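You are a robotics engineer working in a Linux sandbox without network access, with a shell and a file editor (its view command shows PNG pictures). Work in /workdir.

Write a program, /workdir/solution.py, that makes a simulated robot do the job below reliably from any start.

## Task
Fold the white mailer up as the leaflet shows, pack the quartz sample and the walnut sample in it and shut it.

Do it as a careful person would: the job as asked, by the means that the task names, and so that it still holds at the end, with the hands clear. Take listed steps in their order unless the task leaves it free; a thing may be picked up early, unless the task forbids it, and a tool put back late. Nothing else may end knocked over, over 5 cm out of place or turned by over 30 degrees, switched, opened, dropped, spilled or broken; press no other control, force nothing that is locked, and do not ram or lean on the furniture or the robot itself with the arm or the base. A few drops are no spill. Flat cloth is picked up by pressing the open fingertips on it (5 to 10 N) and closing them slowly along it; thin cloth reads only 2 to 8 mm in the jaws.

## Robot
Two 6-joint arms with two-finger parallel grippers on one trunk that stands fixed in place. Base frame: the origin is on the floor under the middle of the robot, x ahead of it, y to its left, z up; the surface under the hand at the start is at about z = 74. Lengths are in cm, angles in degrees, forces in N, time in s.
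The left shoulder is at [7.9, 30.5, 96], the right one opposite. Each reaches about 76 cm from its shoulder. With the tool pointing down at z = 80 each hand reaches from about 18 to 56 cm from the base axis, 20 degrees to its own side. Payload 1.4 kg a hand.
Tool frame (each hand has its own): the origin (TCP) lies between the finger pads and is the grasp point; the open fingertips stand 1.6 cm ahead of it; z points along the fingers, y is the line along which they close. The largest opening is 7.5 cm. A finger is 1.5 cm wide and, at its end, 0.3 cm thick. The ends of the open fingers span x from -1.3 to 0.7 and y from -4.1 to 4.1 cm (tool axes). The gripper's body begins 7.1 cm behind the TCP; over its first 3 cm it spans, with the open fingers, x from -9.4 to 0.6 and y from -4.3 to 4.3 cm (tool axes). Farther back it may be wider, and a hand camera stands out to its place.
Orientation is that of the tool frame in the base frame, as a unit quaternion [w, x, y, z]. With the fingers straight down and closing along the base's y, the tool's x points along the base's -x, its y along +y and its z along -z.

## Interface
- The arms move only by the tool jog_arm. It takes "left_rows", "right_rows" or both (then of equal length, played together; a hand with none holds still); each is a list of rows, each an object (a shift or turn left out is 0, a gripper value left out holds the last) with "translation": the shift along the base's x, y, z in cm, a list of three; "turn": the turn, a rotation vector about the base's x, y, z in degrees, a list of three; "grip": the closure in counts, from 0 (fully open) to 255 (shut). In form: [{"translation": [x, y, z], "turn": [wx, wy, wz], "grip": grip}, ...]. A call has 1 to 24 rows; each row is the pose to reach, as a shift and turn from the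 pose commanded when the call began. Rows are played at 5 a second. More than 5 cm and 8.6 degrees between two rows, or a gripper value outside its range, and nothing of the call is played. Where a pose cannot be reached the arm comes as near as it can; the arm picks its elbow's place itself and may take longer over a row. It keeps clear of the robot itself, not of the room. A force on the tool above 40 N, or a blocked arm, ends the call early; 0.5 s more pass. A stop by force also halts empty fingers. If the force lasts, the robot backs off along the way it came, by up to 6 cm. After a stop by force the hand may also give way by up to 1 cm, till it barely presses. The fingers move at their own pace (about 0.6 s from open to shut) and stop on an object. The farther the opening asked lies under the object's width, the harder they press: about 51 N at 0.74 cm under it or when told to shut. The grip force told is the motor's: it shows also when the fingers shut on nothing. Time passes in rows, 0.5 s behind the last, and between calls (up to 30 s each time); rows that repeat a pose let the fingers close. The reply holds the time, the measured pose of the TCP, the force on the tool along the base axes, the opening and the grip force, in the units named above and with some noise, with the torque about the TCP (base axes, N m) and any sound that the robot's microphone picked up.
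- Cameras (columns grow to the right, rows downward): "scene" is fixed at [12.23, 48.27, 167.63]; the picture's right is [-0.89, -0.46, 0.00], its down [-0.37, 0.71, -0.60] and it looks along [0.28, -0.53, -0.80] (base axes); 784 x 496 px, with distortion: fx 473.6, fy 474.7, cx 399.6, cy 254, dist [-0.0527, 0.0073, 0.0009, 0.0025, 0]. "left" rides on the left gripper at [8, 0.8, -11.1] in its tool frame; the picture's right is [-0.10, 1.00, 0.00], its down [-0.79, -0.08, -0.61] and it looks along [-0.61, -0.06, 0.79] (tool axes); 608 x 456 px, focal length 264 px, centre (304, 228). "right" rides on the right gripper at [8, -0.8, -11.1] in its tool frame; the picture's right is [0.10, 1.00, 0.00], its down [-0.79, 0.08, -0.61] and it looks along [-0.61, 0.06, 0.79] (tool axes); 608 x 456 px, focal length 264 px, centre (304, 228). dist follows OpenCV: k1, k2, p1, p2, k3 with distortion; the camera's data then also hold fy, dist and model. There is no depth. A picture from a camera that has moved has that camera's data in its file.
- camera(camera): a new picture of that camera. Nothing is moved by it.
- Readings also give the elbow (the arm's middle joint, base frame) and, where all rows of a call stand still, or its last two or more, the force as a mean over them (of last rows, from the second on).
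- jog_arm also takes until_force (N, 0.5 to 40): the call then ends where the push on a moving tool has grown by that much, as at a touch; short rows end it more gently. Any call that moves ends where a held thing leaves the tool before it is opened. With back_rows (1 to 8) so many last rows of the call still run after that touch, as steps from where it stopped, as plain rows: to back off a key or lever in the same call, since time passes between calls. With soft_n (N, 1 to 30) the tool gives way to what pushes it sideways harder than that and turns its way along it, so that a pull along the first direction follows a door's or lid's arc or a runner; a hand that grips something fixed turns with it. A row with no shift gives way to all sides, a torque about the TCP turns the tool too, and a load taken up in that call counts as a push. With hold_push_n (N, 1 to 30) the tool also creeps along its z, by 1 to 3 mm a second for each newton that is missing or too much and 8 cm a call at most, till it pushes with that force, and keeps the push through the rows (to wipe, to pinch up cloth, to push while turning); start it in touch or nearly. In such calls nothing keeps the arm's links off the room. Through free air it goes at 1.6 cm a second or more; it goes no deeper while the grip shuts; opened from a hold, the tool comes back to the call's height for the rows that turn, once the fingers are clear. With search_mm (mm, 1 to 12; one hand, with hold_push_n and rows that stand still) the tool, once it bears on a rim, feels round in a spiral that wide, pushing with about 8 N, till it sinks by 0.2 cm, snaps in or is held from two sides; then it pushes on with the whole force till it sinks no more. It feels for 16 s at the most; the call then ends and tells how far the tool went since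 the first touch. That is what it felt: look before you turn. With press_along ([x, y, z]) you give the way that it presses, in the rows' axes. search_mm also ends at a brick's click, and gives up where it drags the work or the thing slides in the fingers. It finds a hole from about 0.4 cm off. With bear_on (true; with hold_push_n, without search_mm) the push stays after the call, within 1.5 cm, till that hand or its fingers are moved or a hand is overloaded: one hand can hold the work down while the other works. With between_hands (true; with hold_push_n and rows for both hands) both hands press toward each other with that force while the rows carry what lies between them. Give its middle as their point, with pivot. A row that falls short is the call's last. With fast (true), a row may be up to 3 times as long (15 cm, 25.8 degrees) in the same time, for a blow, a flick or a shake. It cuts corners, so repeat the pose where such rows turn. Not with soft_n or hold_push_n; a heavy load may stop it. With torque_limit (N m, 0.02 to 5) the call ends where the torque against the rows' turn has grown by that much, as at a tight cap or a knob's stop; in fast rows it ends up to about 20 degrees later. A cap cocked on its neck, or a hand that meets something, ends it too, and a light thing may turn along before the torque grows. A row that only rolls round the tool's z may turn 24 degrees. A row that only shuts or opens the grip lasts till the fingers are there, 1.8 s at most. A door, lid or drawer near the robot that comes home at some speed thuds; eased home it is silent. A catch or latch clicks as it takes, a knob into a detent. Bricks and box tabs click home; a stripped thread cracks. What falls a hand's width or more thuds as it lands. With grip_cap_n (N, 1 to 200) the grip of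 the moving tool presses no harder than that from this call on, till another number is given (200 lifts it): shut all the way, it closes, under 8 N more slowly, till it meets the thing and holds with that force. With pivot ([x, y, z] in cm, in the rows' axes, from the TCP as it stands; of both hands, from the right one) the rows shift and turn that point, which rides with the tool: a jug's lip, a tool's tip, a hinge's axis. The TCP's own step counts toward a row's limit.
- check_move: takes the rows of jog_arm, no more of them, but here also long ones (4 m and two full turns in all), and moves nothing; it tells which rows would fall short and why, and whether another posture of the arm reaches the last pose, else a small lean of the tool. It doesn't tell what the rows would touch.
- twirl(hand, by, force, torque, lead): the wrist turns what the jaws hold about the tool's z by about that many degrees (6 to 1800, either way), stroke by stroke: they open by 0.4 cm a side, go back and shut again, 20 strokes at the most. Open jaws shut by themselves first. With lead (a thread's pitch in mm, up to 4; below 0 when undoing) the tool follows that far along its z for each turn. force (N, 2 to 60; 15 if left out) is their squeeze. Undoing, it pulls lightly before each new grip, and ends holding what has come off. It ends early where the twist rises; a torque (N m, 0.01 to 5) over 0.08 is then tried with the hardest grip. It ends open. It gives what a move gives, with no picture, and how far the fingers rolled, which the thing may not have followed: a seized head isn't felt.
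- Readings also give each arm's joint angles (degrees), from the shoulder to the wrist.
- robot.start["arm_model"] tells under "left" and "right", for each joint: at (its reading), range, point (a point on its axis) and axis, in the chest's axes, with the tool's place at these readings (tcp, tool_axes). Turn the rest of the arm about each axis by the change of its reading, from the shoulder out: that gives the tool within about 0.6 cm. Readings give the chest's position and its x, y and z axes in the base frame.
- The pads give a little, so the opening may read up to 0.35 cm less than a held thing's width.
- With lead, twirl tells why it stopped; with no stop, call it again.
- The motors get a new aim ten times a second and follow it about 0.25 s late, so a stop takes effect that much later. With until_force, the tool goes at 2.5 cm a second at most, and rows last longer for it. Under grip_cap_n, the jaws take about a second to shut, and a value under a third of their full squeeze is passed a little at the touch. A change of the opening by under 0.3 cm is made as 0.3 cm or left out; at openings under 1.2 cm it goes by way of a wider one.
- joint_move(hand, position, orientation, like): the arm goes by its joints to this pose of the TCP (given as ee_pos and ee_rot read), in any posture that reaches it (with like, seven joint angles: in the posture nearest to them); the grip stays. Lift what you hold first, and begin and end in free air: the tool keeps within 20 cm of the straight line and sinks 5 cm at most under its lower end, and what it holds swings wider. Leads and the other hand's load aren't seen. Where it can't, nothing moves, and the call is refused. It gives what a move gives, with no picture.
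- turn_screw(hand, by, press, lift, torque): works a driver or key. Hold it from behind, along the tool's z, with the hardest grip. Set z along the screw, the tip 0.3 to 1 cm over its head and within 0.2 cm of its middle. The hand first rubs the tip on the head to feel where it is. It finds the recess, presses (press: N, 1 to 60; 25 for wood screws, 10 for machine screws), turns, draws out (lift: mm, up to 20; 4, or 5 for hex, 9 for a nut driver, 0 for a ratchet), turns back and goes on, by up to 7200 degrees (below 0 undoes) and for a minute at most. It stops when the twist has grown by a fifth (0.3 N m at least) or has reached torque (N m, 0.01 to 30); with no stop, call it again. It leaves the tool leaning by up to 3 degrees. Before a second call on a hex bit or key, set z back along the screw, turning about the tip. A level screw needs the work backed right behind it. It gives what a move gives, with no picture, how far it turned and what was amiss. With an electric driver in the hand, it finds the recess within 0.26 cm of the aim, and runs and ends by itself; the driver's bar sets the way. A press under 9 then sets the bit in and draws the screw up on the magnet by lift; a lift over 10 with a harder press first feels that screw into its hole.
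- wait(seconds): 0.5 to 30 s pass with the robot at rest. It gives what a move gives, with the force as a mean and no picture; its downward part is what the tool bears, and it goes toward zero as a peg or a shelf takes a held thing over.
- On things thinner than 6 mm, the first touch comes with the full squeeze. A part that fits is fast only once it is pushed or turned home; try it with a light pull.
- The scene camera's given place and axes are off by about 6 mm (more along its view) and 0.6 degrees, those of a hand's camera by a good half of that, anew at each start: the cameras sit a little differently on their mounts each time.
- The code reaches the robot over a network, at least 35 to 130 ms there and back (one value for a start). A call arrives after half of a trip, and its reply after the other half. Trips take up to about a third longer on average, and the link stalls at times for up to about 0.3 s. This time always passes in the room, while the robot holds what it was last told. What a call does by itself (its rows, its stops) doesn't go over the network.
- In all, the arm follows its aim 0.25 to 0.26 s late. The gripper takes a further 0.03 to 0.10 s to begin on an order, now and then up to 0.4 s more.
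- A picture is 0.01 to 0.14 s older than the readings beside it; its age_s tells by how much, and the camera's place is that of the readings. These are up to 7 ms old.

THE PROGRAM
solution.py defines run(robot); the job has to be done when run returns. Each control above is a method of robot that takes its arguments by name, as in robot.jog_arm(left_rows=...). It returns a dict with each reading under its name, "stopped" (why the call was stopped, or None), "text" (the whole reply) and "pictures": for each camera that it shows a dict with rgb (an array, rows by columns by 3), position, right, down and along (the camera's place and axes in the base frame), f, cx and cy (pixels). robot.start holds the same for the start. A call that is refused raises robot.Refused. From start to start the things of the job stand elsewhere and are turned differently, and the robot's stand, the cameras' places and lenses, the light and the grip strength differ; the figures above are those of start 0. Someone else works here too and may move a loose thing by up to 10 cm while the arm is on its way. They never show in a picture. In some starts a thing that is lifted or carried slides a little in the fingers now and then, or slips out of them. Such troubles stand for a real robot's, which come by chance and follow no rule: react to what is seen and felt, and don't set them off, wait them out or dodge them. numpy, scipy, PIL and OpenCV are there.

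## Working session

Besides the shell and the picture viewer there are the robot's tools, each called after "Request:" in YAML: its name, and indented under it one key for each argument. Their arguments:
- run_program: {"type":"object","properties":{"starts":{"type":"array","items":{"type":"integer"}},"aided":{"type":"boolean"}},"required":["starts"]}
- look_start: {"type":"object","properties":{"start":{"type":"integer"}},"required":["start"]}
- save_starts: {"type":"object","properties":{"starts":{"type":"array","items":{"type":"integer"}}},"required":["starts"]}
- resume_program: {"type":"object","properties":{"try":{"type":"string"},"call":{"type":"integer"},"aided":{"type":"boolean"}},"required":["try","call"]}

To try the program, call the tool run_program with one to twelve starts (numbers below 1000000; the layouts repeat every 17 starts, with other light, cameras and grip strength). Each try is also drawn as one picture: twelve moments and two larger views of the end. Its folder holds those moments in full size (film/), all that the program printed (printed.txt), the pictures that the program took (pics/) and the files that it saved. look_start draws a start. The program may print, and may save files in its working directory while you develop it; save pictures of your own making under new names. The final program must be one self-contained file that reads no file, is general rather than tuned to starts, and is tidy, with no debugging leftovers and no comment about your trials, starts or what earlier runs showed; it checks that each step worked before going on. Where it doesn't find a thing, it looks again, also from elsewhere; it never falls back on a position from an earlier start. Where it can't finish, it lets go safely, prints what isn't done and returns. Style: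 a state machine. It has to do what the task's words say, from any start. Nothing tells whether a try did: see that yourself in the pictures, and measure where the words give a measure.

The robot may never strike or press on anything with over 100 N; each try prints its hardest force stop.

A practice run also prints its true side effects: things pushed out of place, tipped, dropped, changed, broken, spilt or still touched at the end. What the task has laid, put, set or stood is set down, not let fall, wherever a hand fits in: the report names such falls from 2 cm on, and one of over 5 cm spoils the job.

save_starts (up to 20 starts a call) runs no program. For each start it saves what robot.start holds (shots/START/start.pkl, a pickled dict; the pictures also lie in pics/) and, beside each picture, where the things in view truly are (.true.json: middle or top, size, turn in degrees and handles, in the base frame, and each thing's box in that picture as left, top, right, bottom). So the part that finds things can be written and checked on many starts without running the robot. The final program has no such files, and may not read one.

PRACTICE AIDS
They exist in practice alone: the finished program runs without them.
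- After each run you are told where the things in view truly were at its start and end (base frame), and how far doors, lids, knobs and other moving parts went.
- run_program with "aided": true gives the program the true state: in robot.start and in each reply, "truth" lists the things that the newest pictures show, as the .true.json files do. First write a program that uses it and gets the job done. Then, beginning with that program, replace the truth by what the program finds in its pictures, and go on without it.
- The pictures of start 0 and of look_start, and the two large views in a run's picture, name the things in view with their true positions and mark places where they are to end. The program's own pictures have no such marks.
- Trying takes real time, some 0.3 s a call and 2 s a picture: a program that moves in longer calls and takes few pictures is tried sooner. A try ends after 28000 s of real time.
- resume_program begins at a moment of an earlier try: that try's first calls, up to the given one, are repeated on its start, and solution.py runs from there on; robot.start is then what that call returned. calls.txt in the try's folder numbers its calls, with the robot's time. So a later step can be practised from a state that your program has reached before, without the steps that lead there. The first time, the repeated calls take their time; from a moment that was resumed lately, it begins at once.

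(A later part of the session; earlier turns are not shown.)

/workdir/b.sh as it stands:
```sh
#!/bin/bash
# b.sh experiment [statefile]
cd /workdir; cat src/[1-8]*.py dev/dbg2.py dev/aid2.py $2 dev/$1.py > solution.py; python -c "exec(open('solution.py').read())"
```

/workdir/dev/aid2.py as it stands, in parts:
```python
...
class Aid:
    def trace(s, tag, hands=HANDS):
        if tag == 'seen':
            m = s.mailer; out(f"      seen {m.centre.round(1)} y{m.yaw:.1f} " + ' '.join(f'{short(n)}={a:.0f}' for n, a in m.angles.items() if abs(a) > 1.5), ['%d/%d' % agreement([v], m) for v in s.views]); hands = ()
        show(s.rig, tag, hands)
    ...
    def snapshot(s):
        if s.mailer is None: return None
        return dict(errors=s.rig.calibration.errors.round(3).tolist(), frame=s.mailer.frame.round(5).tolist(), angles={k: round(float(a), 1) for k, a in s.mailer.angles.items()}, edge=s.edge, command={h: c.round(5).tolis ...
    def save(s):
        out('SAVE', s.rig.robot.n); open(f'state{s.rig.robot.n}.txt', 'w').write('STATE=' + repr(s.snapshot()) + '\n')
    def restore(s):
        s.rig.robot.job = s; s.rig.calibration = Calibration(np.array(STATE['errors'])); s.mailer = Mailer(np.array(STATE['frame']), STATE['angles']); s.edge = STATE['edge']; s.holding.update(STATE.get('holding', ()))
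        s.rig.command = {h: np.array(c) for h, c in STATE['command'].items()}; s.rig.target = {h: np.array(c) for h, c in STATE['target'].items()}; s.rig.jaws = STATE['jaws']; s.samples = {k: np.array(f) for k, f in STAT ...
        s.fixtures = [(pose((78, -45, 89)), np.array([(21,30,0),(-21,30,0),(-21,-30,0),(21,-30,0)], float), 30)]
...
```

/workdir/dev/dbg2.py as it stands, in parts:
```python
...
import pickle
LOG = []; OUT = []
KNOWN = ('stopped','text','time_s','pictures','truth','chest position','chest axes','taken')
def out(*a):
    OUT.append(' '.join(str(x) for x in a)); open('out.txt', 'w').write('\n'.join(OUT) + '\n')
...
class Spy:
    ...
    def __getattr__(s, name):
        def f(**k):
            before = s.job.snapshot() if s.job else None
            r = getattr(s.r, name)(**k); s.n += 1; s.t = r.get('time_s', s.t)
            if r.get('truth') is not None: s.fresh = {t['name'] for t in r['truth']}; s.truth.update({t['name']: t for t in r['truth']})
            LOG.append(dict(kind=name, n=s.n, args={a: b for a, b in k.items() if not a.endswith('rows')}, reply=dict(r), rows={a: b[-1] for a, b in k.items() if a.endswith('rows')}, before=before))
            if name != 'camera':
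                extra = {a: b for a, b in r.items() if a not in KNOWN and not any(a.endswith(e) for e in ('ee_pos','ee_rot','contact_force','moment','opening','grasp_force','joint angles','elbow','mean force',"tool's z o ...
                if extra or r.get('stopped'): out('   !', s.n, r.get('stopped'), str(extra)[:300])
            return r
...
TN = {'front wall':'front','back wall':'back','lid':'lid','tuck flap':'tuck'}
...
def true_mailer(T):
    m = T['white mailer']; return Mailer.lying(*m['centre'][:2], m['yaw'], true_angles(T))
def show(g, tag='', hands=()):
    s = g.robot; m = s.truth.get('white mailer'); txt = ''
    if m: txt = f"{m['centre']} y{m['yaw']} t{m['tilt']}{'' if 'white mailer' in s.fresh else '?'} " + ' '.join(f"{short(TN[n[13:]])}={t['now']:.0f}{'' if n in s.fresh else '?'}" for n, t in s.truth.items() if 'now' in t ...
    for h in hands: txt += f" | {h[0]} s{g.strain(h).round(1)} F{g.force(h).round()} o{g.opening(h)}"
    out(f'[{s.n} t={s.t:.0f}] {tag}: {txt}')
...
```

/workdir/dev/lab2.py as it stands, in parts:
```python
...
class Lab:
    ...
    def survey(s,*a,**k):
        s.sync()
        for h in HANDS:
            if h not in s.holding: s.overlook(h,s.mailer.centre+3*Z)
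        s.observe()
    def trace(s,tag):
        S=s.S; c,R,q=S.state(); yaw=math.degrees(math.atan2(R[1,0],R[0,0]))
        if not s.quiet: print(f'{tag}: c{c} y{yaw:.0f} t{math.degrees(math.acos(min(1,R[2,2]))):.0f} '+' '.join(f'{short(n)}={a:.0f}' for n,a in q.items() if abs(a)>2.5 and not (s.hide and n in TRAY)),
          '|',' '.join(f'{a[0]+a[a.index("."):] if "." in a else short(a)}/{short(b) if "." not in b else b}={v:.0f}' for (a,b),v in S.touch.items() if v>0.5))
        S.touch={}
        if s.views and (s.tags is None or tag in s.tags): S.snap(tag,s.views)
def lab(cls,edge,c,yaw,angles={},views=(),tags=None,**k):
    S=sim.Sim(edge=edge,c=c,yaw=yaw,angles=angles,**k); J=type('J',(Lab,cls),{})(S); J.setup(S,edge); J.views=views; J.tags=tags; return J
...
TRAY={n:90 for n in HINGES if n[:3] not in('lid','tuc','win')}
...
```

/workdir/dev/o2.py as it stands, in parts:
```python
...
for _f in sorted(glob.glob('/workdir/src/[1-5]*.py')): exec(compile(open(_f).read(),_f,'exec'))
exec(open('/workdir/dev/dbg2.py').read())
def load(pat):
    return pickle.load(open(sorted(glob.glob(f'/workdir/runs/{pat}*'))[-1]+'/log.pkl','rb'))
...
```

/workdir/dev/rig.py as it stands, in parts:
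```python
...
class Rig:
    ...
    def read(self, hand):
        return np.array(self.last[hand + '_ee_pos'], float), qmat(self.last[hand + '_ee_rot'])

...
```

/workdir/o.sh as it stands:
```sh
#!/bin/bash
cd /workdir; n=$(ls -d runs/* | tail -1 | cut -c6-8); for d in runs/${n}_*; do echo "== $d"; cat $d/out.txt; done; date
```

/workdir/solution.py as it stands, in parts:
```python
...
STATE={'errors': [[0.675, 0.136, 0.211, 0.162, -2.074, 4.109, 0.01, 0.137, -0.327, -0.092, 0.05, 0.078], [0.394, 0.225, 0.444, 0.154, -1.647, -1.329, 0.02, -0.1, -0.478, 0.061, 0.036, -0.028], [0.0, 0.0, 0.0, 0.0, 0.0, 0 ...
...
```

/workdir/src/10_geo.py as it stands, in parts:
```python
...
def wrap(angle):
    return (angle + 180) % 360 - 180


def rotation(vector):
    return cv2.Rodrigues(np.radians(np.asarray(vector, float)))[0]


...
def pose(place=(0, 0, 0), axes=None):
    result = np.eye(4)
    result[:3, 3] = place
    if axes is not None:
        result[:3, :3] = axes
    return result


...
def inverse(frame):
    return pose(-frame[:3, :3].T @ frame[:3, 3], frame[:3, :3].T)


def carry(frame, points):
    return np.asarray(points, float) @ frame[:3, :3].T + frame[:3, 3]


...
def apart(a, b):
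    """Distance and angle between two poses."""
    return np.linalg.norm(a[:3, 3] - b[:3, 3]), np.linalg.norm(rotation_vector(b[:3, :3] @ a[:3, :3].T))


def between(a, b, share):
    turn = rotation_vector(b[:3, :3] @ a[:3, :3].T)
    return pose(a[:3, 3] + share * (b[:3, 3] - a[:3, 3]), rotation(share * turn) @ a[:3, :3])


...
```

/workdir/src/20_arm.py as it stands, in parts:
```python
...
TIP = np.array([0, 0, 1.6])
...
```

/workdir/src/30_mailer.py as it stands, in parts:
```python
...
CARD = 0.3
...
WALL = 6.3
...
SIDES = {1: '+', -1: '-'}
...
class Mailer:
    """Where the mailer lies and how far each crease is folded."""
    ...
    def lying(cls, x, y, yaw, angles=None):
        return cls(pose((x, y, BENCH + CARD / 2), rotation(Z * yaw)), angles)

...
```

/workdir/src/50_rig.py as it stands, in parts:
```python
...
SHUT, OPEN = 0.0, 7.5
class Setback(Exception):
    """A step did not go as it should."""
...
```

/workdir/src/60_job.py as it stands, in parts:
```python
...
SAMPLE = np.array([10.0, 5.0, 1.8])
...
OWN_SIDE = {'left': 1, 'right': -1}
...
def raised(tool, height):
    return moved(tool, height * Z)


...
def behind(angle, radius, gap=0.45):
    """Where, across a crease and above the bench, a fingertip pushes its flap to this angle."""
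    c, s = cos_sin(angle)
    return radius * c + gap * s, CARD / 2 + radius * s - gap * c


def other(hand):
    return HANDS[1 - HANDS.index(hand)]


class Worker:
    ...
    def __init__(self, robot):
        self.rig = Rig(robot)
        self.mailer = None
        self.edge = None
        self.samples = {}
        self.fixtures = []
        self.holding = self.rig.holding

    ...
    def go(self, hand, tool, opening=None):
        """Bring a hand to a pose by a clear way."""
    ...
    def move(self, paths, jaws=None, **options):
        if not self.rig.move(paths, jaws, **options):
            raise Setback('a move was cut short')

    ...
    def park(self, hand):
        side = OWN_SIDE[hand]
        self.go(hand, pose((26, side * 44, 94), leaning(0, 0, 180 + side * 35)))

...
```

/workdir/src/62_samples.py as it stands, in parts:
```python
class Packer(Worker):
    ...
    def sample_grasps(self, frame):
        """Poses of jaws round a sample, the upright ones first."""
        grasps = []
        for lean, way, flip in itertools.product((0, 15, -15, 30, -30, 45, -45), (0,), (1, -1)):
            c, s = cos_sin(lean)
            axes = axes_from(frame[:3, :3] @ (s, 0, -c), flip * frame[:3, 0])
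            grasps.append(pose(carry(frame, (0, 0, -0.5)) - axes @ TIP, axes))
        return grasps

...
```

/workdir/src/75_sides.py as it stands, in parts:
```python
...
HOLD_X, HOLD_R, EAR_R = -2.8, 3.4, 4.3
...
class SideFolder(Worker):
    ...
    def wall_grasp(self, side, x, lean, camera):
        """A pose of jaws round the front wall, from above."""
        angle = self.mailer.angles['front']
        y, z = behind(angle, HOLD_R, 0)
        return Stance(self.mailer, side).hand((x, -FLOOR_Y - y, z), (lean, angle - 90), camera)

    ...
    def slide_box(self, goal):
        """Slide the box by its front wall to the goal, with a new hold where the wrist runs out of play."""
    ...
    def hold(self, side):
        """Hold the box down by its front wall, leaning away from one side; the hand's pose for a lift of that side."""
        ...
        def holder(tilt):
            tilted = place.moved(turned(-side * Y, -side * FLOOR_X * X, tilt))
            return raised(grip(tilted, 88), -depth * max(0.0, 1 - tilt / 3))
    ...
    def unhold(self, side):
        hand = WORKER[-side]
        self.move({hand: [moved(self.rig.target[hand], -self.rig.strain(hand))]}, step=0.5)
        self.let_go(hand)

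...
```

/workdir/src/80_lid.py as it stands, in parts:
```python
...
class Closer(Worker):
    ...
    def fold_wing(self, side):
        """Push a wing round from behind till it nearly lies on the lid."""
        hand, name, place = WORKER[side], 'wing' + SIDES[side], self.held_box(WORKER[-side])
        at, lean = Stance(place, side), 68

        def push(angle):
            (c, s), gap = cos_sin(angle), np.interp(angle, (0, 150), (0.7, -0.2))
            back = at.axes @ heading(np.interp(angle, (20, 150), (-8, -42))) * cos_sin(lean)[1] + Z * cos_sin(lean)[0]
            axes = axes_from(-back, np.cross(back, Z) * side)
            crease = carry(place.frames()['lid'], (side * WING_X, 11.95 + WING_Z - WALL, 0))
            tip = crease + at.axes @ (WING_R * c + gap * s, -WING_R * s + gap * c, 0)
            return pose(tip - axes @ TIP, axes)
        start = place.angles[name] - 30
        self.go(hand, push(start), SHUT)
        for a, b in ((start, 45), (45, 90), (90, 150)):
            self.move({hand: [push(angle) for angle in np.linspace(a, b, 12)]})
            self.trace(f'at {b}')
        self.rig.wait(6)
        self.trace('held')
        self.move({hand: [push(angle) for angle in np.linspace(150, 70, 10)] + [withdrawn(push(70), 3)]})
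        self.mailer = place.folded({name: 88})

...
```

```bash
cd /workdir
cat >> src/62_samples.py <<'E'

    def pack(self, name, hand, layer):
        """Carry a sample low along the bench to the box, lift it over the side wall and set it down inside."""
        rig, frame, side = self.rig, self.samples.pop(name), OWN_SIDE[hand]
        box, level = self.mailer.level().frame, CARD / 2 + SAMPLE[2] * (layer + 0.5)
        over = WALL + SAMPLE[2] / 2 + 1.3
        stops = [(-side * 17.5, -1.5, 2), (-side * 17.5, -1.5, over), (0, -1.2, over), (0, -0.3, over - 1), (0, -0.3, level)]
        plans = []
        for grasp, yaw in itertools.product(self.sample_grasps(frame), (0, 180)):
            way = [raised(grasp, 1)] + [box @ pose(stop, rotation(Z * yaw)) @ inverse(frame) @ grasp for stop in stops]
            plans.append((min(2.0, self.merit(hand, [raised(grasp, 4), *way])) - apart(way[0], way[-1])[1] / 200, grasp, way))
        merit, take, way = max(plans, key=lambda plan: plan[0])
        self.trace(f'plan {merit:.1f} {take[:3, 2]} {take[:3, 0]}')
        self.go(hand, raised(take, 4), OPEN)
        self.move({hand: [take]}, step=1.5)
        self.move({}, {hand: SHUT}, rest=3)
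        self.trace('taken', [hand])
        self.move({hand: way[:-1]}, step=2, rest=1)
        self.trace('over', [hand])
        self.move({hand: [raised(way[-1], 0.5), raised(way[-1], -0.1)]}, step=1, rest=2)
        self.trace('down', [hand])
        self.move({}, {hand: SAMPLE[1] + 0.7}, rest=2)
        self.trace('open', [hand])
        self.move({hand: [raised(way[-1], 1), way[-2], raised(way[-3], 1)]}, step=1.5)
        self.packed.append(name)
E
python - <<'E'
import re
p='/workdir/src/60_job.py'; s=open(p).read()
s=s.replace("        self.samples = {}\n","        self.samples = {}\n        self.packed = []\n"); open(p,'w').write(s)
p='/workdir/src/62_samples.py'; s=open(p).read()
s=s.replace("for lean, way, flip in itertools.product((0, 15, -15, 30, -30, 45, -45), (0,), (1, -1)):","for lean, flip in itertools.product((0, 10, -10, 20, -20, 30, -30, 45, -45), (1, -1)):"); open(p,'w').write(s)
p='/workdir/src/75_sides.py'; s=open(p).read()
s=s.replace("y, z = behind(angle, HOLD_R, 0)","y, z = behind(angle, HOLD_R + (len(self.packed) > 1), 0)"); open(p,'w').write(s)
p='/workdir/dev/aid2.py'; s=open(p).read()
s=s.replace("edge=s.edge, command","edge=s.edge, packed=list(s.packed), command").replace("s.edge = STATE['edge'];","s.edge = STATE['edge']; s.packed = list(STATE.get('packed', ()));"); open(p,'w').write(s)
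E
cat > /tmp/l6.py <<'E'
exec(open('/workdir/dev/lab2.py').read())
class Exp(Closer, SideFolder, WallFolder, Packer): pass
for edge in (18,23.5,32):
  for hand,name,layer in (('left','quartz',0),('right','walnut',1)):
    for turn in (35,45):
      for cy in (0,8):
        side=OWN_SIDE[hand]
        J=lab(Exp,edge,(max(38,edge+14),side*cy),-90+side*turn,TRAY); J.hide=True; J.quiet=True
        J.park('left'); J.park('right')
        J.samples[name]=pose((max(edge+9,30),side*50,74.9))
        def tr(tag,*a):
            print(edge,hand,turn,cy,tag); raise Setback('x')
        J.trace=tr
        try: J.pack(name,hand,layer)
        except Setback: pass
E
time python /tmp/l6.py
```

```text
18 left 35 0 plan 0.9 [ 0.  0. -1.] [-1. -0.  0.]
18 left 35 8 plan 0.6 [-0.2  0.  -1. ] [-1.  -0.   0.2]
18 left 45 0 plan 1.0 [ 0.  0. -1.] [-1. -0.  0.]
18 left 45 8 plan 1.0 [ 0.  0. -1.] [-1. -0.  0.]
18 right 35 0 plan 0.9 [ 0.  0. -1.] [-1. -0.  0.]
18 right 35 8 plan 0.8 [-0.2  0.  -1. ] [-1.  -0.   0.2]
18 right 45 0 plan 1.0 [ 0.  0. -1.] [-1. -0.  0.]
18 right 45 8 plan 1.0 [ 0.  0. -1.] [-1. -0.  0.]
23.5 left 35 0 plan 0.9 [ 0.  0. -1.] [-1. -0.  0.]
23.5 left 35 8 plan 0.6 [-0.2  0.  -1. ] [-1.  -0.   0.2]
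23.5 left 45 0 plan 1.0 [ 0.  0. -1.] [-1. -0.  0.]
23.5 left 45 8 plan 1.0 [ 0.  0. -1.] [-1. -0.  0.]
23.5 right 35 0 plan 0.9 [ 0.  0. -1.] [-1. -0.  0.]
23.5 right 35 8 plan 0.8 [-0.2  0.  -1. ] [-1.  -0.   0.2]
23.5 right 45 0 plan 1.0 [ 0.  0. -1.] [-1. -0.  0.]
23.5 right 45 8 plan 1.0 [ 0.  0. -1.] [-1. -0.  0.]
32 left 35 0 plan 0.4 [ 0.7  0.  -0.7] [-0.7  0.  -0.7]
32 left 35 8 plan -0.1 [ 0.  0. -1.] [-1. -0.  0.]
32 left 45 0 plan 1.0 [ 0.2  0.  -1. ] [-1.   0.  -0.2]
32 left 45 8 plan 0.8 [ 0.  0. -1.] [-1. -0.  0.]
32 right 35 0 plan 0.4 [ 0.7  0.  -0.7] [-0.7  0.  -0.7]
32 right 35 8 plan -0.1 [ 0.  0. -1.] [-1. -0.  0.]
32 right 45 0 plan 1.0 [ 0.2  0.  -1. ] [-1.   0.  -0.2]
32 right 45 8 plan 1.0 [ 0.  0. -1.] [-1. -0.  0.]
real	0m16.001s
user	0m15.887s
sys	0m0.140s
```

```bash
cd /workdir; cat > dev/c10.py <<'E'
class Exp(Closer, SideFolder, WallFolder, Dragger, Packer): pass
def samples(J):
    T = J.rig.robot.truth; B = inverse(true_mailer(T).frame)
    out('    ', [(n, carry(B, T[n + ' sample']['centre']).round(1), round(wrap(T[n + ' sample']['yaw'] - T['white mailer']['yaw'])), T[n + ' sample']['tilt']) for n in ('quartz', 'walnut')])
def main(robot):
    J = type('J', (Aid, Exp), {})(robot); J.restore()
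    for layer, (name, hand) in enumerate((('quartz', 'left'), ('walnut', 'right'))):
        J.slide_box(Mailer.lying(max(38, J.edge + 14), 0, -90 + 48 * OWN_SIDE[hand]))
        J.park(other(hand)); J.pack(name, hand, layer); J.survey([J.mailer]); samples(J)
    J.slide_box(Mailer.lying(max(37.0, J.edge + 7.5), 0, -90)); samples(J); J.save()
E
./b.sh c10 runs/040*/state80.txt
```

```text
(no output)
```

Request:
resume_program:
  try: "040_start16"
  call: 359
  aided: true

```text
start 16: the program ran to its end; ended at 813 s after 23 calls; force stops 1, the hardest at 40 N; side effects: quartz sample is still touched; picture: runs/041_start16/film.png
truly, at the start (base frame, cm): white mailer middle [49.9, -3.8, 74.1], turned 6.0 degrees; quartz sample middle [33.2, 24.8, 74.9], turned -59.0 degrees; white mailer inside top [49.9, -3.4, 74.3], turned 6.0 degrees; walnut sample middle [42.0, -31.1, 74.9], turned 116.0 degrees; white mailer tuck flap middle [47.1, 21.8, 74.1], turned to -0.0 degrees (shut 90.0, open 0.0); white mailer left lid wing middle [37.0, 12.4, 74.1], turned to 0.0 degrees (shut 90.0, open 0.0); white mailer lid middle [48.0, 13.6, 74.1], turned to -0.0 degrees (shut 90.0, open 0.0)
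truly, at the end (base frame, cm): white mailer middle [38.7, -16.9, 74.1], turned -11.0 degrees; quartz sample middle [37.8, -2.5, 74.9], turned -39.0 degrees; white mailer inside top [38.8, -16.5, 74.3], turned -11.0 degrees; walnut sample middle [33.4, -49.3, 74.9], turned 180.0 degrees; white mailer back wall middle [39.8, -11.5, 77.3], turned to 91.0 degrees (shut 90.0, open 0.0); white mailer left back ear middle [30.0, -12.0, 77.1], turned to 89.5 degrees (shut 90.0, open 0.0); white mailer lid middle [39.8, -11.7, 85.9], turned to 1.4 degrees (shut 90.0, open 0.0); white mailer left lid wing middle [29.0, -9.6, 86.0], turned to 1.4 degrees (shut 90.0, open 0.0); white mailer left outer wall middle [29.1, -15.0, 77.3], turned to 89.6 degrees (shut 90.0, open 0.0); white mailer left wall top middle [29.4, -15.1, 80.4], turned to 92.8 degrees (shut 90.0, open 0.0); white mailer right inner wall middle [47.7, -18.7, 77.3], turned to 86.5 degrees (shut 90.0, open 0.0); white mailer tuck flap middle [39.7, -12.1, 94.2], turned to 0.1 degrees (shut 90.0, open 0.0); white mailer right outer wall middle [48.4, -18.9, 77.3], turned to 89.6 degrees (shut 90.0, open 0.0); white mailer right wall top middle [48.1, -18.8, 80.4], turned to 92.9 degrees (shut 90.0, open 0.0); white mailer front wall middle [37.6, -22.5, 77.3], turned to 89.5 degrees (shut 90.0, open 0.0)
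truly, parts that move: white mailer tuck flap turns from 90 (shut) to 0 (open) degrees: -0 at the start, -0 to 0.1 on the way, 0.1 at the end; white mailer left lid wing turns from 90 (shut) to 0 (open) degrees: 0 at the start, 0 to 1.5 on the way, 1.4 at the end; white mailer lid turns from 90 (shut) to 0 (open) degrees: -0 at the start, -0.4 to 2 on the way, 1.4 at the end; white mailer right lid wing turns from 90 (shut) to 0 (open) degrees: 1.3 at the start, 1.2 to 1.3 on the way, 1.2 at the end; white mailer right back ear turns from 90 (shut) to 0 (open) degrees: 86.9 at the start, 86.8 to 90.1 on the way, 89.5 at the end; white mailer right front ear turns from 90 (shut) to 0 (open) degrees: 88 at the start, 87.9 to 90.1 on the way, 89.5 at the end; white mailer left back ear turns from 90 (shut) to 0 (open) degrees: 90.2 at the start, 89.5 to 90.2 on the way, 89.5 at the end; white mailer left front ear turns from 90 (shut) to 0 (open) degrees: 87.9 at the start, 87.9 to 90.2 on the way, 89.5 at the end
```

```bash
cd /workdir; ./o.sh | sed 's/be+=[^|]*i-=[0-9?]*//; s/front=8[0-9] back=[89][0-9] fe+[^[]*//'
```

```text
== runs/041_start16
      seen [38.1 -1.4 74.2] y-40.3 front=90 back=91 fe+=86  ['107/127', '138/193', '39/89']
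[11 t=786] seen: [38.4, -1.2, 74.1] y-40.0 t0 r-=93 lid=2 r+=93 o-=90? i-=86 fe-=90? be-=90? i+=86 o+=90 front=90 fe+=90 be+=90? back=90
[13 t=794] plan 0.4 [0 0 -1] [-1 -0 0]: [38.4, -1.2, 74.1] y-40.0 t0 r-=93 r+=93 o-=90 i-=86 fe-=90? be-=90? i+=86 o+=90 front=90 fe+=90? be+=90? back=90 | l s[0.3 -0.1 -0.1] F[-2 1 0] o3.04 | r s[-0.1 0 0] F[0 -0 1] o3.04
[16 t=801] taken: [38.4, -1.2, 74.1] y-40.0 t0 r-=93? r+=93 o-=90 i-=86? fe-=90? be-=90? i+=86 o+=90 front=90 fe+=90 be+=90? back=90? | l s[0 -0 0.1] F[-1 -1 2] o4.95
   ! 18 stopped in row 16 (left hand): the held thing left the tool; the commanded pose is now the measured one {'stopped in row 16 (left hand)': 'the held thing left the tool; the commanded pose is now the measured one'}
[19 t=811] over: [38.7, -16.9, 74.1] y-11.0 t0 r-=93 r+=93 o-=90 i-=87 fe-=90? be-=90? i+=86 o+=90 front=90 fe+=90? be+=90? back=91 | l s[0.1 0 -0.1] F[0 -0 1] o0.0
   ! 20 stopped in row 8 (left hand): the force on the tool passed its limit at 40 N (the readings are from after the stop); the commanded pose is now the measured one {'stops so far': '1, the hardest at 40 N', 'stopped in row 8 (left hand)': 'the force on the tool passed its limit at 40 N (the readings are from after the stop); the commanded pose is now the measured one'}
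FAIL Setback('a move was cut short') ['pack:1015', 'move:869']
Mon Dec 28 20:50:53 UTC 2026
```

View /workdir/runs/041_start16/film.png

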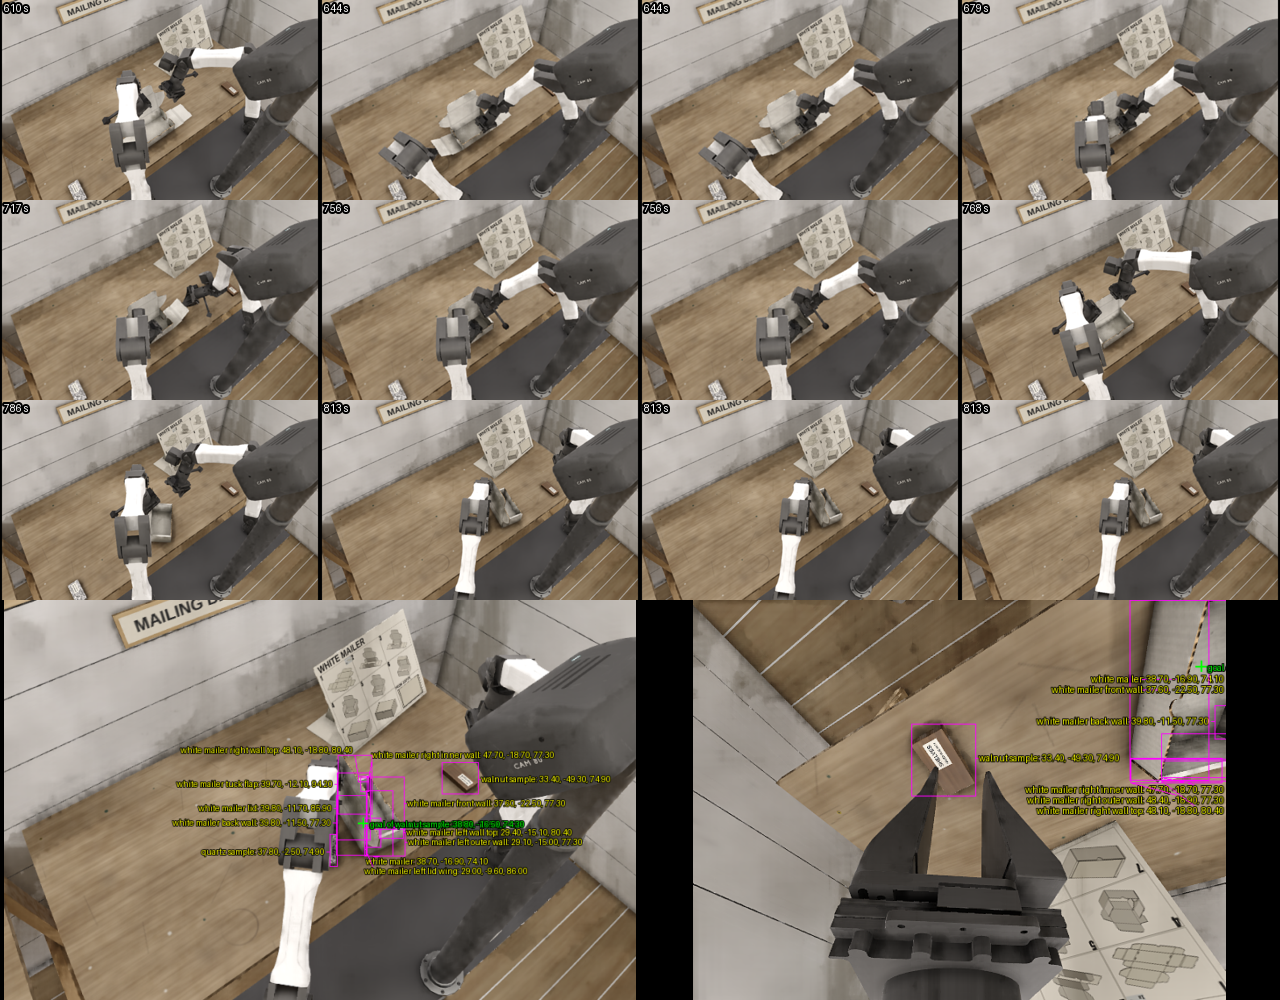

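```bash
cd /workdir; python - <<'E'
import pickle,numpy as np
L=pickle.load(open('runs/041_start16/log.pkl','rb'))
for e in L[14:21]:
    r=e['reply']; T={t['name']:t for t in r.get('truth',[])}
    print(e['n'],e['kind'],r['left_ee_pos'],r['left_opening'],r['left_grasp_force'],r['left_contact_force'],[ (T[k]['centre'],T[k]['yaw'],T[k]['tilt']) for k in ('quartz sample','white mailer') if k in T], r.get('heard'))
E
```

```text
14 jog_arm [32.57, 49.94, 80.04] 7.49 0.0 [-2.2, -1.3, 1.0] [([32.6, 50.1, 74.9], 0.0, 0), ([38.4, -1.2, 74.1], -40.0, 0)] None
15 jog_arm [32.67, 49.94, 76.13] 7.49 0.0 [-0.3, 0.1, 0.7] [([32.6, 50.1, 74.9], 0.0, 0), ([38.4, -1.2, 74.1], -40.0, 0)] None
16 jog_arm [32.63, 50.02, 76.11] 4.95 60.4 [-0.9, -0.8, 1.9] [([32.6, 49.9, 74.9], 0.0, 0), ([38.4, -1.2, 74.1], -40.0, 0)] None
17 jog_arm [24.45, 10.28, 77.22] 4.95 59.8 [-2.6, 2.4, -0.9] [([24.4, 10.5, 76.0], -38.0, 0), ([36.5, -6.8, 74.1], -11.0, 0)] None
18 jog_arm [37.85, -2.02, 83.04] 0.0 46.2 [-2.6, 2.7, 0.1] [([37.8, -2.5, 74.9], -39.0, 0), ([38.7, -16.9, 74.1], -11.0, 0)] None
19 jog_arm [37.87, -1.93, 82.96] 0.0 46.2 [0.3, -0.2, 0.6] [([37.8, -2.5, 74.9], -39.0, 0), ([38.7, -16.9, 74.1], -11.0, 0)] None
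20 jog_arm [37.95, -1.93, 77.67] 0.0 45.7 [-0.1, 0.7, -0.6] [([37.8, -2.5, 74.9], -39.0, 0), ([38.7, -16.9, 74.1], -11.0, 0)] None
```

```bash
cd /workdir; python - <<'E'
p='/workdir/src/62_samples.py'; s=open(p).read()
a=s.index("    def pack(self")
s=s[:a]+'''    def plan_carry(self, hand, frame, layer):
        """The best grasp of a sample, and its way: low round the lid's wing, over the side wall and down."""
        box, out, plans = self.mailer.level().frame, -OWN_SIDE[hand], []
        level, over = CARD / 2 + SAMPLE[2] * (layer + 0.5), WALL + SAMPLE[2] / 2 + 1.3
        for grasp, yaw, wide in itertools.product(self.sample_grasps(frame), (0, 180), (20, 23)):
            stops = [(out * wide, 12, 2), (out * wide, 1, 2), (out * 17, -1, 2), (out * 17, -1, over),
                     (0, -1, over), (0, -0.3, over - 1), (0, -0.3, level)]
            way = [raised(grasp, 1)] + [box @ pose(stop, rotation(Z * yaw)) @ inverse(frame) @ grasp for stop in stops]
            turn = apart(way[0], way[-1])[1]
            if turn < 150:
                merit = min(1.0, self.merit(hand, [raised(grasp, 4), *way, between(way[1], way[2], 0.6)]))
                plans.append((merit - turn / 500 - wide / 30, grasp, way))
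        return max(plans, key=lambda plan: plan[0])

    def pack(self, name, hand, layer):
        rig, frame = self.rig, self.samples.pop(name)
        merit, take, way = self.plan_carry(hand, frame, layer)
        self.trace(f'plan {merit:.1f} {take[:3, 2]} {take[:3, 0]}')
        self.go(hand, raised(take, 4), OPEN)
        self.move({hand: [take]}, step=1.5)
        self.move({}, {hand: SHUT}, rest=3)
        self.holding.add(hand)
        self.trace('taken', [hand])
        self.move({hand: way[:-1]}, step=2, rest=1)
        self.trace('over', [hand])
        self.move({hand: [raised(way[-1], 0.5), raised(way[-1], -0.1)]}, step=1, rest=2)
        self.trace('down', [hand])
        self.holding.discard(hand)
        self.move({}, {hand: SAMPLE[1] + 0.7}, rest=2)
        self.trace('open', [hand])
        self.move({hand: [raised(way[-1], 1), way[-2], raised(way[-3], 1)]}, step=1.5)
        self.packed.append(name)
'''
open(p,'w').write(s)
E
cat > /tmp/l6.py <<'E'
exec(open('/workdir/dev/lab2.py').read())
class Exp(Closer, SideFolder, WallFolder, Packer): pass
J=lab(Exp,23,(40,0),-90,TRAY); J.quiet=True; J.park('left'); J.park('right')
hand='left'
for edge in (18,23.5,28,32):
    for turn in (32,40,48):
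      row=[]
      for cy in (-6,0,6):
        x=max(38,edge+4+17*math.sin(math.radians(turn))+3)
        J.mailer=Mailer.lying(x,cy,-90+turn,TRAY)
        m,take,way=J.plan_carry(hand,pose((max(edge+9,30),50,74.9)),0)
        loc=carry(inverse(J.mailer.frame),carry(way[1],TIP))
        row.append(f"x{x:.0f} y{cy} m{m+0.67:.1f} lean{math.degrees(math.asin(take[0,2])):.0f} cam{take[0,0]:.0f} w{loc[0]:.0f} in{min(carry(w,TIP)[0] for w in way)-edge:.1f}")
      print(edge,turn,' | '.join(row))
E
time python /tmp/l6.py
```

```text
18 32 x38 y-6 m0.9 lean30 cam-1 w-20 in10.1 | x38 y0 m0.7 lean30 cam-1 w-20 in10.1 | x38 y6 m0.2 lean45 cam-1 w-20 in10.1
18 40 x38 y-6 m-1.1 lean10 cam-1 w-20 in7.9 | x38 y0 m-0.8 lean0 cam-1 w-23 in6.0 | x38 y6 m-0.8 lean0 cam-1 w-23 in6.0
18 48 x38 y-6 m-1.5 lean10 cam-1 w-20 in5.8 | x38 y0 m-0.8 lean0 cam-1 w-23 in3.6 | x38 y6 m-0.8 lean0 cam-1 w-23 in3.6
23.5 32 x40 y-6 m0.9 lean30 cam-1 w-20 in6.2 | x40 y0 m0.7 lean45 cam-1 w-20 in6.2 | x40 y6 m0.0 lean45 cam-1 w-20 in6.2
23.5 40 x41 y-6 m0.9 lean30 cam-1 w-20 in5.8 | x41 y0 m0.9 lean30 cam-1 w-20 in5.8 | x41 y6 m0.6 lean30 cam-1 w-20 in5.8
23.5 48 x43 y-6 m0.1 lean20 cam-1 w-20 in5.4 | x43 y0 m0.1 lean20 cam-1 w-20 in5.4 | x43 y6 m0.1 lean20 cam-1 w-20 in5.4
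28 32 x44 y-6 m0.9 lean45 cam-1 w-20 in6.2 | x44 y0 m0.4 lean45 cam-1 w-20 in6.2 | x44 y6 m-0.2 lean45 cam-1 w-20 in6.2
28 40 x46 y-6 m0.9 lean30 cam-1 w-20 in5.8 | x46 y0 m0.9 lean30 cam-1 w-20 in5.8 | x46 y6 m0.5 lean45 cam-1 w-20 in5.8
28 48 x48 y-6 m0.9 lean30 cam-1 w-20 in5.4 | x48 y0 m0.9 lean30 cam-1 w-20 in5.4 | x48 y6 m0.9 lean30 cam-1 w-20 in5.4
32 32 x48 y-6 m0.7 lean45 cam-1 w-20 in6.2 | x48 y0 m0.2 lean45 cam-1 w-20 in6.2 | x48 y6 m-0.4 lean45 cam-1 w-20 in6.2
32 40 x50 y-6 m0.9 lean30 cam-1 w-20 in5.8 | x50 y0 m0.8 lean45 cam-1 w-20 in5.8 | x50 y6 m0.3 lean45 cam-1 w-20 in5.8
32 48 x52 y-6 m0.9 lean30 cam-1 w-20 in5.4 | x52 y0 m0.9 lean30 cam-1 w-20 in5.4 | x52 y6 m0.9 lean45 cam-1 w-20 in5.4
real	0m15.433s
user	0m14.820s
sys	0m0.205s
```

```bash
cd /workdir; sed -i 's/J.slide_box(Mailer.lying(max(38, J.edge + 14), 0, -90 + 48 \* OWN_SIDE\[hand\]))/J.slide_box(Mailer.lying(max(41, J.edge + 16), -3 * OWN_SIDE[hand], -90 + 38 * OWN_SIDE[hand]))/' dev/c10.py
python - <<'E'
p='/workdir/dev/dbg2.py'; s=open(p).read()
s=s.replace("if 'now' in t and abs(t['now']) > 1.5)","if 'now' in t and abs(t['now']) > 1.5 and not (TN[n[13:]][:3] not in ('lid', 'tuc', 'win') and HIDE and abs(t['now'] - 90) < 4.5))").replace("LOG = []; OUT = []","LOG = []; OUT = []; HIDE = False")
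s=s.replace("if extra or r.get('stopped'): out('   !', s.n, r.get('stopped'), str(extra)[:300])","if extra or r.get('stopped'): out('   !', s.n, (r.get('stopped') or '')[:90], str({a: b for a, b in extra.items() if not a.startswith('stopped')})[:200])")
open(p,'w').write(s)
p='/workdir/dev/aid2.py'; s=open(p).read()
s=s.replace("for n, a in m.angles.items() if abs(a) > 1.5)","for n, a in m.angles.items() if abs(a) > 1.5 and not (HIDE and n[:3] not in ('lid', 'tuc', 'win') and abs(a - 90) < 4.5))")
open(p,'w').write(s)
E
sed -i '1i HIDE = True' dev/c10.py; ./b.sh c10 runs/040*/state80.txt
```

```text
(no output)
```

Request:
resume_program:
  try: "040_start16"
  call: 359
  aided: true

```text
start 16: the program ran to its end; ended at 988 s after 110 calls; force stops 0; side effects: none; picture: runs/042_start16/film.png
truly, at the start (base frame, cm): white mailer middle [49.9, -3.8, 74.1], turned 6.0 degrees; quartz sample middle [33.2, 24.8, 74.9], turned -59.0 degrees; white mailer inside top [49.9, -3.4, 74.3], turned 6.0 degrees; walnut sample middle [42.0, -31.1, 74.9], turned 116.0 degrees; white mailer tuck flap middle [47.1, 21.8, 74.1], turned to -0.0 degrees (shut 90.0, open 0.0); white mailer left lid wing middle [37.0, 12.4, 74.1], turned to 0.0 degrees (shut 90.0, open 0.0); white mailer lid middle [48.0, 13.6, 74.1], turned to -0.0 degrees (shut 90.0, open 0.0)
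truly, at the end (base frame, cm): white mailer middle [37.4, 0.2, 74.1], turned -91.0 degrees; quartz sample middle [36.6, 0.2, 75.2], turned -91.0 degrees; white mailer inside top [37.8, 0.2, 74.3], turned -91.0 degrees; walnut sample middle [37.1, 0.8, 77.0], turned -90.0 degrees; white mailer left lid wing middle [43.1, 11.2, 86.0], turned to 0.4 degrees (shut 90.0, open 0.0); white mailer tuck flap middle [43.0, 0.2, 94.2], turned to 0.7 degrees (shut 90.0, open 0.0); white mailer right lid wing middle [42.9, -10.9, 86.0], turned to 1.2 degrees (shut 90.0, open 0.0); white mailer left wall top middle [37.5, 9.7, 80.4], turned to 92.7 degrees (shut 90.0, open 0.0); white mailer lid middle [43.0, 0.2, 85.9], turned to -0.2 degrees (shut 90.0, open 0.0); white mailer right wall top middle [37.3, -9.3, 80.4], turned to 92.8 degrees (shut 90.0, open 0.0); white mailer left outer wall middle [37.5, 10.1, 77.3], turned to 89.6 degrees (shut 90.0, open 0.0); white mailer left inner wall middle [37.5, 9.4, 77.3], turned to 86.7 degrees (shut 90.0, open 0.0); white mailer left front ear middle [34.3, 9.8, 77.2], turned to 89.5 degrees (shut 90.0, open 0.0); white mailer left back ear middle [40.6, 9.7, 77.2], turned to 89.5 degrees (shut 90.0, open 0.0); white mailer right outer wall middle [37.3, -9.6, 77.3], turned to 89.6 degrees (shut 90.0, open 0.0); white mailer right inner wall middle [37.3, -8.9, 77.3], turned to 86.6 degrees (shut 90.0, open 0.0)
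truly, parts that move: white mailer tuck flap turns from 90 (shut) to 0 (open) degrees: -0 at the start, -0 to 0.7 on the way, 0.7 at the end; white mailer left lid wing turns from 90 (shut) to 0 (open) degrees: 0 at the start, 0 to 0.4 on the way, 0.4 at the end; white mailer lid turns from 90 (shut) to 0 (open) degrees: -0 at the start, -0.3 to 6 on the way, -0.2 at the end; white mailer right lid wing turns from 90 (shut) to 0 (open) degrees: 1.2 at the start, 1.2 to 1.2 on the way, 1.2 at the end; white mailer left wall top turns from 90 (shut) to 0 (open) degrees: 92.8 at the start, 92.7 to 92.8 on the way, 92.7 at the end; white mailer right wall top turns from 90 (shut) to 0 (open) degrees: 92.9 at the start, 92.8 to 92.9 on the way, 92.8 at the end; white mailer left outer wall turns from 90 (shut) to 0 (open) degrees: 89.6 at the start, 89.6 to 89.6 on the way, 89.6 at the end; white mailer left inner wall turns from 90 (shut) to 0 (open) degrees: 86.5 at the start, 86.5 to 86.7 on the way, 86.7 at the end
```

```bash
cd /workdir; ./o.sh
```

```text
== runs/042_start16
      seen [40.8 -3.3 74.2] y-52.2 be+=85 ['104/132', '150/207', '87/129']
[11 t=786] seen: [41.0, -3.1, 74.1] y-52.0 t0 
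[13 t=794] plan 0.2 [0.5 0 -0.866] [-0.866 0 -0.5]: [41.0, -3.1, 74.1] y-52.0 t0  | l s[0.3 -0.1 -0] F[1 -1 0] o3.04 | r s[-0.1 0 0] F[1 -0 -0] o3.04
[17 t=803] taken: [41.0, -3.1, 74.1] y-52.0 t0  | l s[0.1 -0 -0] F[0 -0 3] o4.95
[19 t=812] over: [41.0, -3.1, 74.1] y-52.0 t0  | l s[0.5 -0.3 0.1] F[0 -0 -2] o4.92
[20 t=814] down: [41.1, -3.1, 74.1] y-52.0 t0  | l s[-0.1 0.2 -0.6] F[-5 5 12] o4.92
[21 t=816] open: [40.9, -3.2, 74.1] y-51.0 t0  | l s[-0.1 0.2 -0.3] F[-0 -0 3] o5.71
      seen [40.7 -3.4 74.2] y-51.3 be+=84 ['97/126', '141/210', '88/123']
[29 t=831] seen: [40.9, -3.2, 74.1] y-51.0 t0 
     [('quartz', array([0.1, -0.7, 1]), 0, 0), ('walnut', array([31.1, -34.8, 0.8]), -129, 0)]
      seen [40.7 -0.9 74.2] y-80.1 be+=84 ['114/166', '70/108', '109/151']
[42 t=855] seen: [40.8, -0.7, 74.1] y-80.0 t0 lid=4
      seen [40.7 1 74.2] y-103.3 be+=84 ['62/106', '132/180', '70/110']
[53 t=871] seen: [41.0, 1.1, 74.1] y-103.0 t0 
      seen [41.4 2.5 74.2] y-126.9 be+=84 ['126/186', '132/146', '84/107']
[66 t=897] seen: [41.7, 2.7, 74.1] y-127.0 t0 
[68 t=906] plan 0.2 [0.5 0 -0.866] [-0.866 0 -0.5]: [41.7, 2.7, 74.1] y-127.0 t0  | l s[0 0.1 -0] F[1 1 1] o3.04 | r s[0.1 0.1 -0.2] F[-2 -1 -1] o3.04
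[71 t=913] taken: [41.7, 2.7, 74.1] y-127.0 t0  | r s[-0.1 0.1 -0.1] F[1 -2 0] o4.92
[73 t=922] over: [41.7, 2.7, 74.1] y-127.0 t0  | r s[0.2 0.3 -0] F[-2 -2 -0] o4.88
[74 t=924] down: [41.7, 2.7, 74.1] y-127.0 t0  | r s[-0.3 -0.5 -0.7] F[-2 -1 6] o4.88
[75 t=926] open: [41.7, 2.7, 74.1] y-127.0 t0  | r s[-0.3 -0.6 -0.8] F[1 2 1] o5.68
      seen [41.5 2.5 74.2] y-126.8 be+=84 ['99/156', '112/135', '91/134']
[83 t=942] seen: [41.7, 2.7, 74.1] y-127.0 t0 
     [('quartz', array([0, -0.7, 1]), 0, 0), ('walnut', array([-0.6, -0.3, 2.8]), 0, 0)]
      seen [38.3 0.8 74.2] y-98.1 be+=84 ['80/109', '79/115', '102/150']
[96 t=970] seen: [38.6, 0.9, 74.1] y-98.0 t0 
      seen [37.1 -0 74.2] y-90.3 be+=84 ['77/104', '83/109', '106/156']
[107 t=987] seen: [37.4, 0.2, 74.1] y-91.0 t0 
     [('quartz', array([0, -0.8, 1]), 0, 0), ('walnut', array([-0.6, -0.3, 2.8]), 1, 0)]
SAVE 107
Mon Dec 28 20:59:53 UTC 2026
```

```bash
cd /workdir
python - <<'E'
p='/workdir/src/80_lid.py'; s=open(p).read()
s=s.replace("for a, b in ((start, 45), (45, 90), (90, 150)):","for a, b in ((start, 45), (45, 90), (90, 135), (135, 168)):").replace("np.linspace(150, 70, 10)] + [withdrawn","np.linspace(168, 70, 12)] + [withdrawn")
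open(p,'w').write(s)
E
cat > dev/c11.py <<'E'
HIDE = True
class Exp(Closer, SideFolder, WallFolder, Dragger, Packer): pass
def main(robot):
    J = type('J', (Aid, Exp), {})(robot); J.restore()
    for side in (-1, 1):
        J.hold(side); J.fold_wing(side); J.trace('rest'); J.unhold(side); J.survey([J.mailer], ['wing' + SIDES[side]]); J.save()
    J.slide_box(Mailer.lying(max(38.0, J.edge + 12), 0, 180)); J.save()
E
./b.sh c11 runs/042*/state107.txt
```

```text
(no output)
```

Request:
resume_program:
  try: "042_start16"
  call: 466
  aided: true

```text
start 16: the program ran to its end; ended at 1128 s after 71 calls; force stops 0; side effects: none; picture: runs/043_start16/film.png
truly, at the start (base frame, cm): white mailer middle [49.9, -3.8, 74.1], turned 6.0 degrees; quartz sample middle [33.2, 24.8, 74.9], turned -59.0 degrees; white mailer inside top [49.9, -3.4, 74.3], turned 6.0 degrees; walnut sample middle [42.0, -31.1, 74.9], turned 116.0 degrees; white mailer tuck flap middle [47.1, 21.8, 74.1], turned to -0.0 degrees (shut 90.0, open 0.0); white mailer left lid wing middle [37.0, 12.4, 74.1], turned to 0.0 degrees (shut 90.0, open 0.0); white mailer lid middle [48.0, 13.6, 74.1], turned to -0.0 degrees (shut 90.0, open 0.0)
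truly, at the end (base frame, cm): white mailer middle [38.3, -0.3, 74.1], turned -179.0 degrees; quartz sample middle [38.3, 0.4, 75.2], turned -179.0 degrees; white mailer inside top [38.3, -0.7, 74.3], turned -179.0 degrees; walnut sample middle [38.4, -0.1, 77.0], turned -179.0 degrees; white mailer tuck flap middle [38.4, -6.3, 94.2], turned to 0.7 degrees (shut 90.0, open 0.0); white mailer lid middle [38.4, -6.1, 85.9], turned to -0.9 degrees (shut 90.0, open 0.0); white mailer right lid wing middle [30.0, -4.0, 86.0], turned to 99.9 degrees (shut 90.0, open 0.0); white mailer left lid wing middle [46.7, -3.7, 86.0], turned to 97.6 degrees (shut 90.0, open 0.0); white mailer back wall middle [38.4, -6.0, 77.3], turned to 89.5 degrees (shut 90.0, open 0.0); white mailer front wall middle [38.2, 5.4, 77.3], turned to 89.4 degrees (shut 90.0, open 0.0); white mailer right wall top middle [28.8, -0.4, 80.4], turned to 92.7 degrees (shut 90.0, open 0.0); white mailer left wall top middle [47.8, -0.1, 80.4], turned to 92.6 degrees (shut 90.0, open 0.0); white mailer right inner wall middle [29.1, -0.4, 77.3], turned to 86.6 degrees (shut 90.0, open 0.0); white mailer right outer wall middle [28.4, -0.4, 77.3], turned to 89.6 degrees (shut 90.0, open 0.0); white mailer left inner wall middle [47.4, -0.1, 77.3], turned to 86.7 degrees (shut 90.0, open 0.0); white mailer left outer wall middle [48.1, -0.1, 77.3], turned to 89.6 degrees (shut 90.0, open 0.0)
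truly, parts that move: white mailer tuck flap turns from 90 (shut) to 0 (open) degrees: -0 at the start, -0 to 0.8 on the way, 0.7 at the end; white mailer left lid wing turns from 90 (shut) to 0 (open) degrees: 0 at the start, 0 to 165.3 on the way, 97.6 at the end; white mailer lid turns from 90 (shut) to 0 (open) degrees: -0 at the start, -4 to 6.5 on the way, -0.9 at the end; white mailer right lid wing turns from 90 (shut) to 0 (open) degrees: 1.2 at the start, 1.2 to 169 on the way, 99.9 at the end; white mailer left wall top turns from 90 (shut) to 0 (open) degrees: 92.8 at the start, 92.6 to 92.8 on the way, 92.6 at the end; white mailer right wall top turns from 90 (shut) to 0 (open) degrees: 92.9 at the start, 92.7 to 92.9 on the way, 92.7 at the end; white mailer left outer wall turns from 90 (shut) to 0 (open) degrees: 89.6 at the start, 89.6 to 89.6 on the way, 89.6 at the end; white mailer left inner wall turns from 90 (shut) to 0 (open) degrees: 86.5 at the start, 86.5 to 86.7 on the way, 86.7 at the end
```

```bash
cd /workdir; ./o.sh
```

```text
== runs/043_start16
[9 t=1005] at 45: [37.2, 0.1, 74.3] y-90.0 t1 w-=27 | l s[-0.5 -0.2 -0] F[4 1 -1] o0.0 | r s[0.1 -0 -0.5] F[-2 -5 13] o0.26
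[10 t=1008] at 90: [37.2, 0.1, 74.1] y-90.0 t0 w-=91 | l s[0.1 -0.1 0.1] F[0 2 1] o0.0 | r s[0.1 -0.1 -0.5] F[-2 -4 13] o0.26
[11 t=1011] at 135: [37.2, 0.1, 74.1] y-90.0 t0 w-=134 lid=-2 | l s[0.4 0 0.1] F[-1 1 1] o0.0 | r s[0.1 -0.1 -0.5] F[-3 -4 14] o0.26
[12 t=1014] at 168: [37.2, 0.1, 74.1] y-90.0 t0 w-=165 lid=-4 | l s[0.4 0.1 -0] F[-3 1 1] o0.0 | r s[0.1 -0.1 -0.5] F[-3 -4 13] o0.26
[13 t=1020] held: [37.3, 0.1, 74.1] y-90.0 t0 w-=165 lid=-4 | l s[0.4 0.1 -0] F[-2 1 1] o0.0 | r s[0.1 -0.1 -0.5] F[-2 -4 12] o0.26
[14 t=1024] rest: [37.3, 0.1, 74.1] y-90.0 t0 w-=98 lid=-4? | l s[-0 0 0] F[2 -0 -2] o0.0 | r s[0.1 -0.1 -0.5] F[-2 -4 14] o0.26
      seen [37 -0.1 74.2] y-90.5 be+=83 w-=97 ['100/139', '78/120', '93/127']
[23 t=1037] seen: [37.2, 0.1, 74.1] y-90.0 t0 w-=98
SAVE 23
[31 t=1055] at 45: [37.2, 0.1, 74.3] y-90.0 t2 w-=98 w+=21 | l s[0 0.1 -0.5] F[-1 4 15] o0.23 | r s[-0.4 0.1 0.1] F[4 -2 -1] o0.0
[32 t=1058] at 90: [37.2, 0.1, 74.2] y-90.0 t0 w-=98? w+=90 | l s[0 0.1 -0.5] F[-1 4 12] o0.23 | r s[0.1 0.1 0.1] F[2 -2 -3] o0.0
[33 t=1061] at 135: [37.2, 0.1, 74.1] y-90.0 t0 w-=98? w+=134 lid=-3 | l s[0 0.1 -0.5] F[-2 4 14] o0.23 | r s[0.4 -0 0.3] F[-1 -1 1] o0.0
[34 t=1064] at 168: [37.2, 0.1, 74.1] y-90.0 t0 w-=98? w+=169 lid=-4 | l s[0 0.1 -0.5] F[-3 4 14] o0.23 | r s[0.3 -0 -0] F[-3 0 1] o0.0
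[35 t=1070] held: [37.2, 0.1, 74.1] y-90.0 t0 w-=98? w+=169 lid=-4 | l s[0.1 0.1 -0.5] F[-2 4 14] o0.23 | r s[0.3 -0.1 -0] F[-1 -1 1] o0.0
[36 t=1073] rest: [37.2, 0.1, 74.2] y-90.0 t0 w-=98 w+=100 lid=-4? | l s[0.1 0.1 -0.5] F[-1 5 16] o0.23 | r s[-0.1 0 -0] F[3 0 -0] o0.0
      seen [36.9 -0.2 74.2] y-90.0 be+=83 w+=96 fe-=85 w-=98 ['91/120', '88/136', '86/123']
[45 t=1087] seen: [37.2, 0.0, 74.1] y-90.0 t0 w-=98 w+=100
SAVE 45
      seen [37.8 -0.5 74.2] y-143.9 fe+=85 be+=83 w+=97 fe-=85 w-=98 ['142/195', '119/145', '120/162']
[56 t=1104] seen: [38.1, -0.2, 74.1] y-144.0 t0 w-=98 w+=100
      seen [38.1 -0.5 74.2] y-179.0 fe+=85 be+=83 w+=97 fe-=85 w-=98 ['104/149', '78/88', '120/162']
[68 t=1127] seen: [38.3, -0.3, 74.1] y-179.0 t0 w-=98 w+=100
SAVE 68
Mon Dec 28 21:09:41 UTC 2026
```

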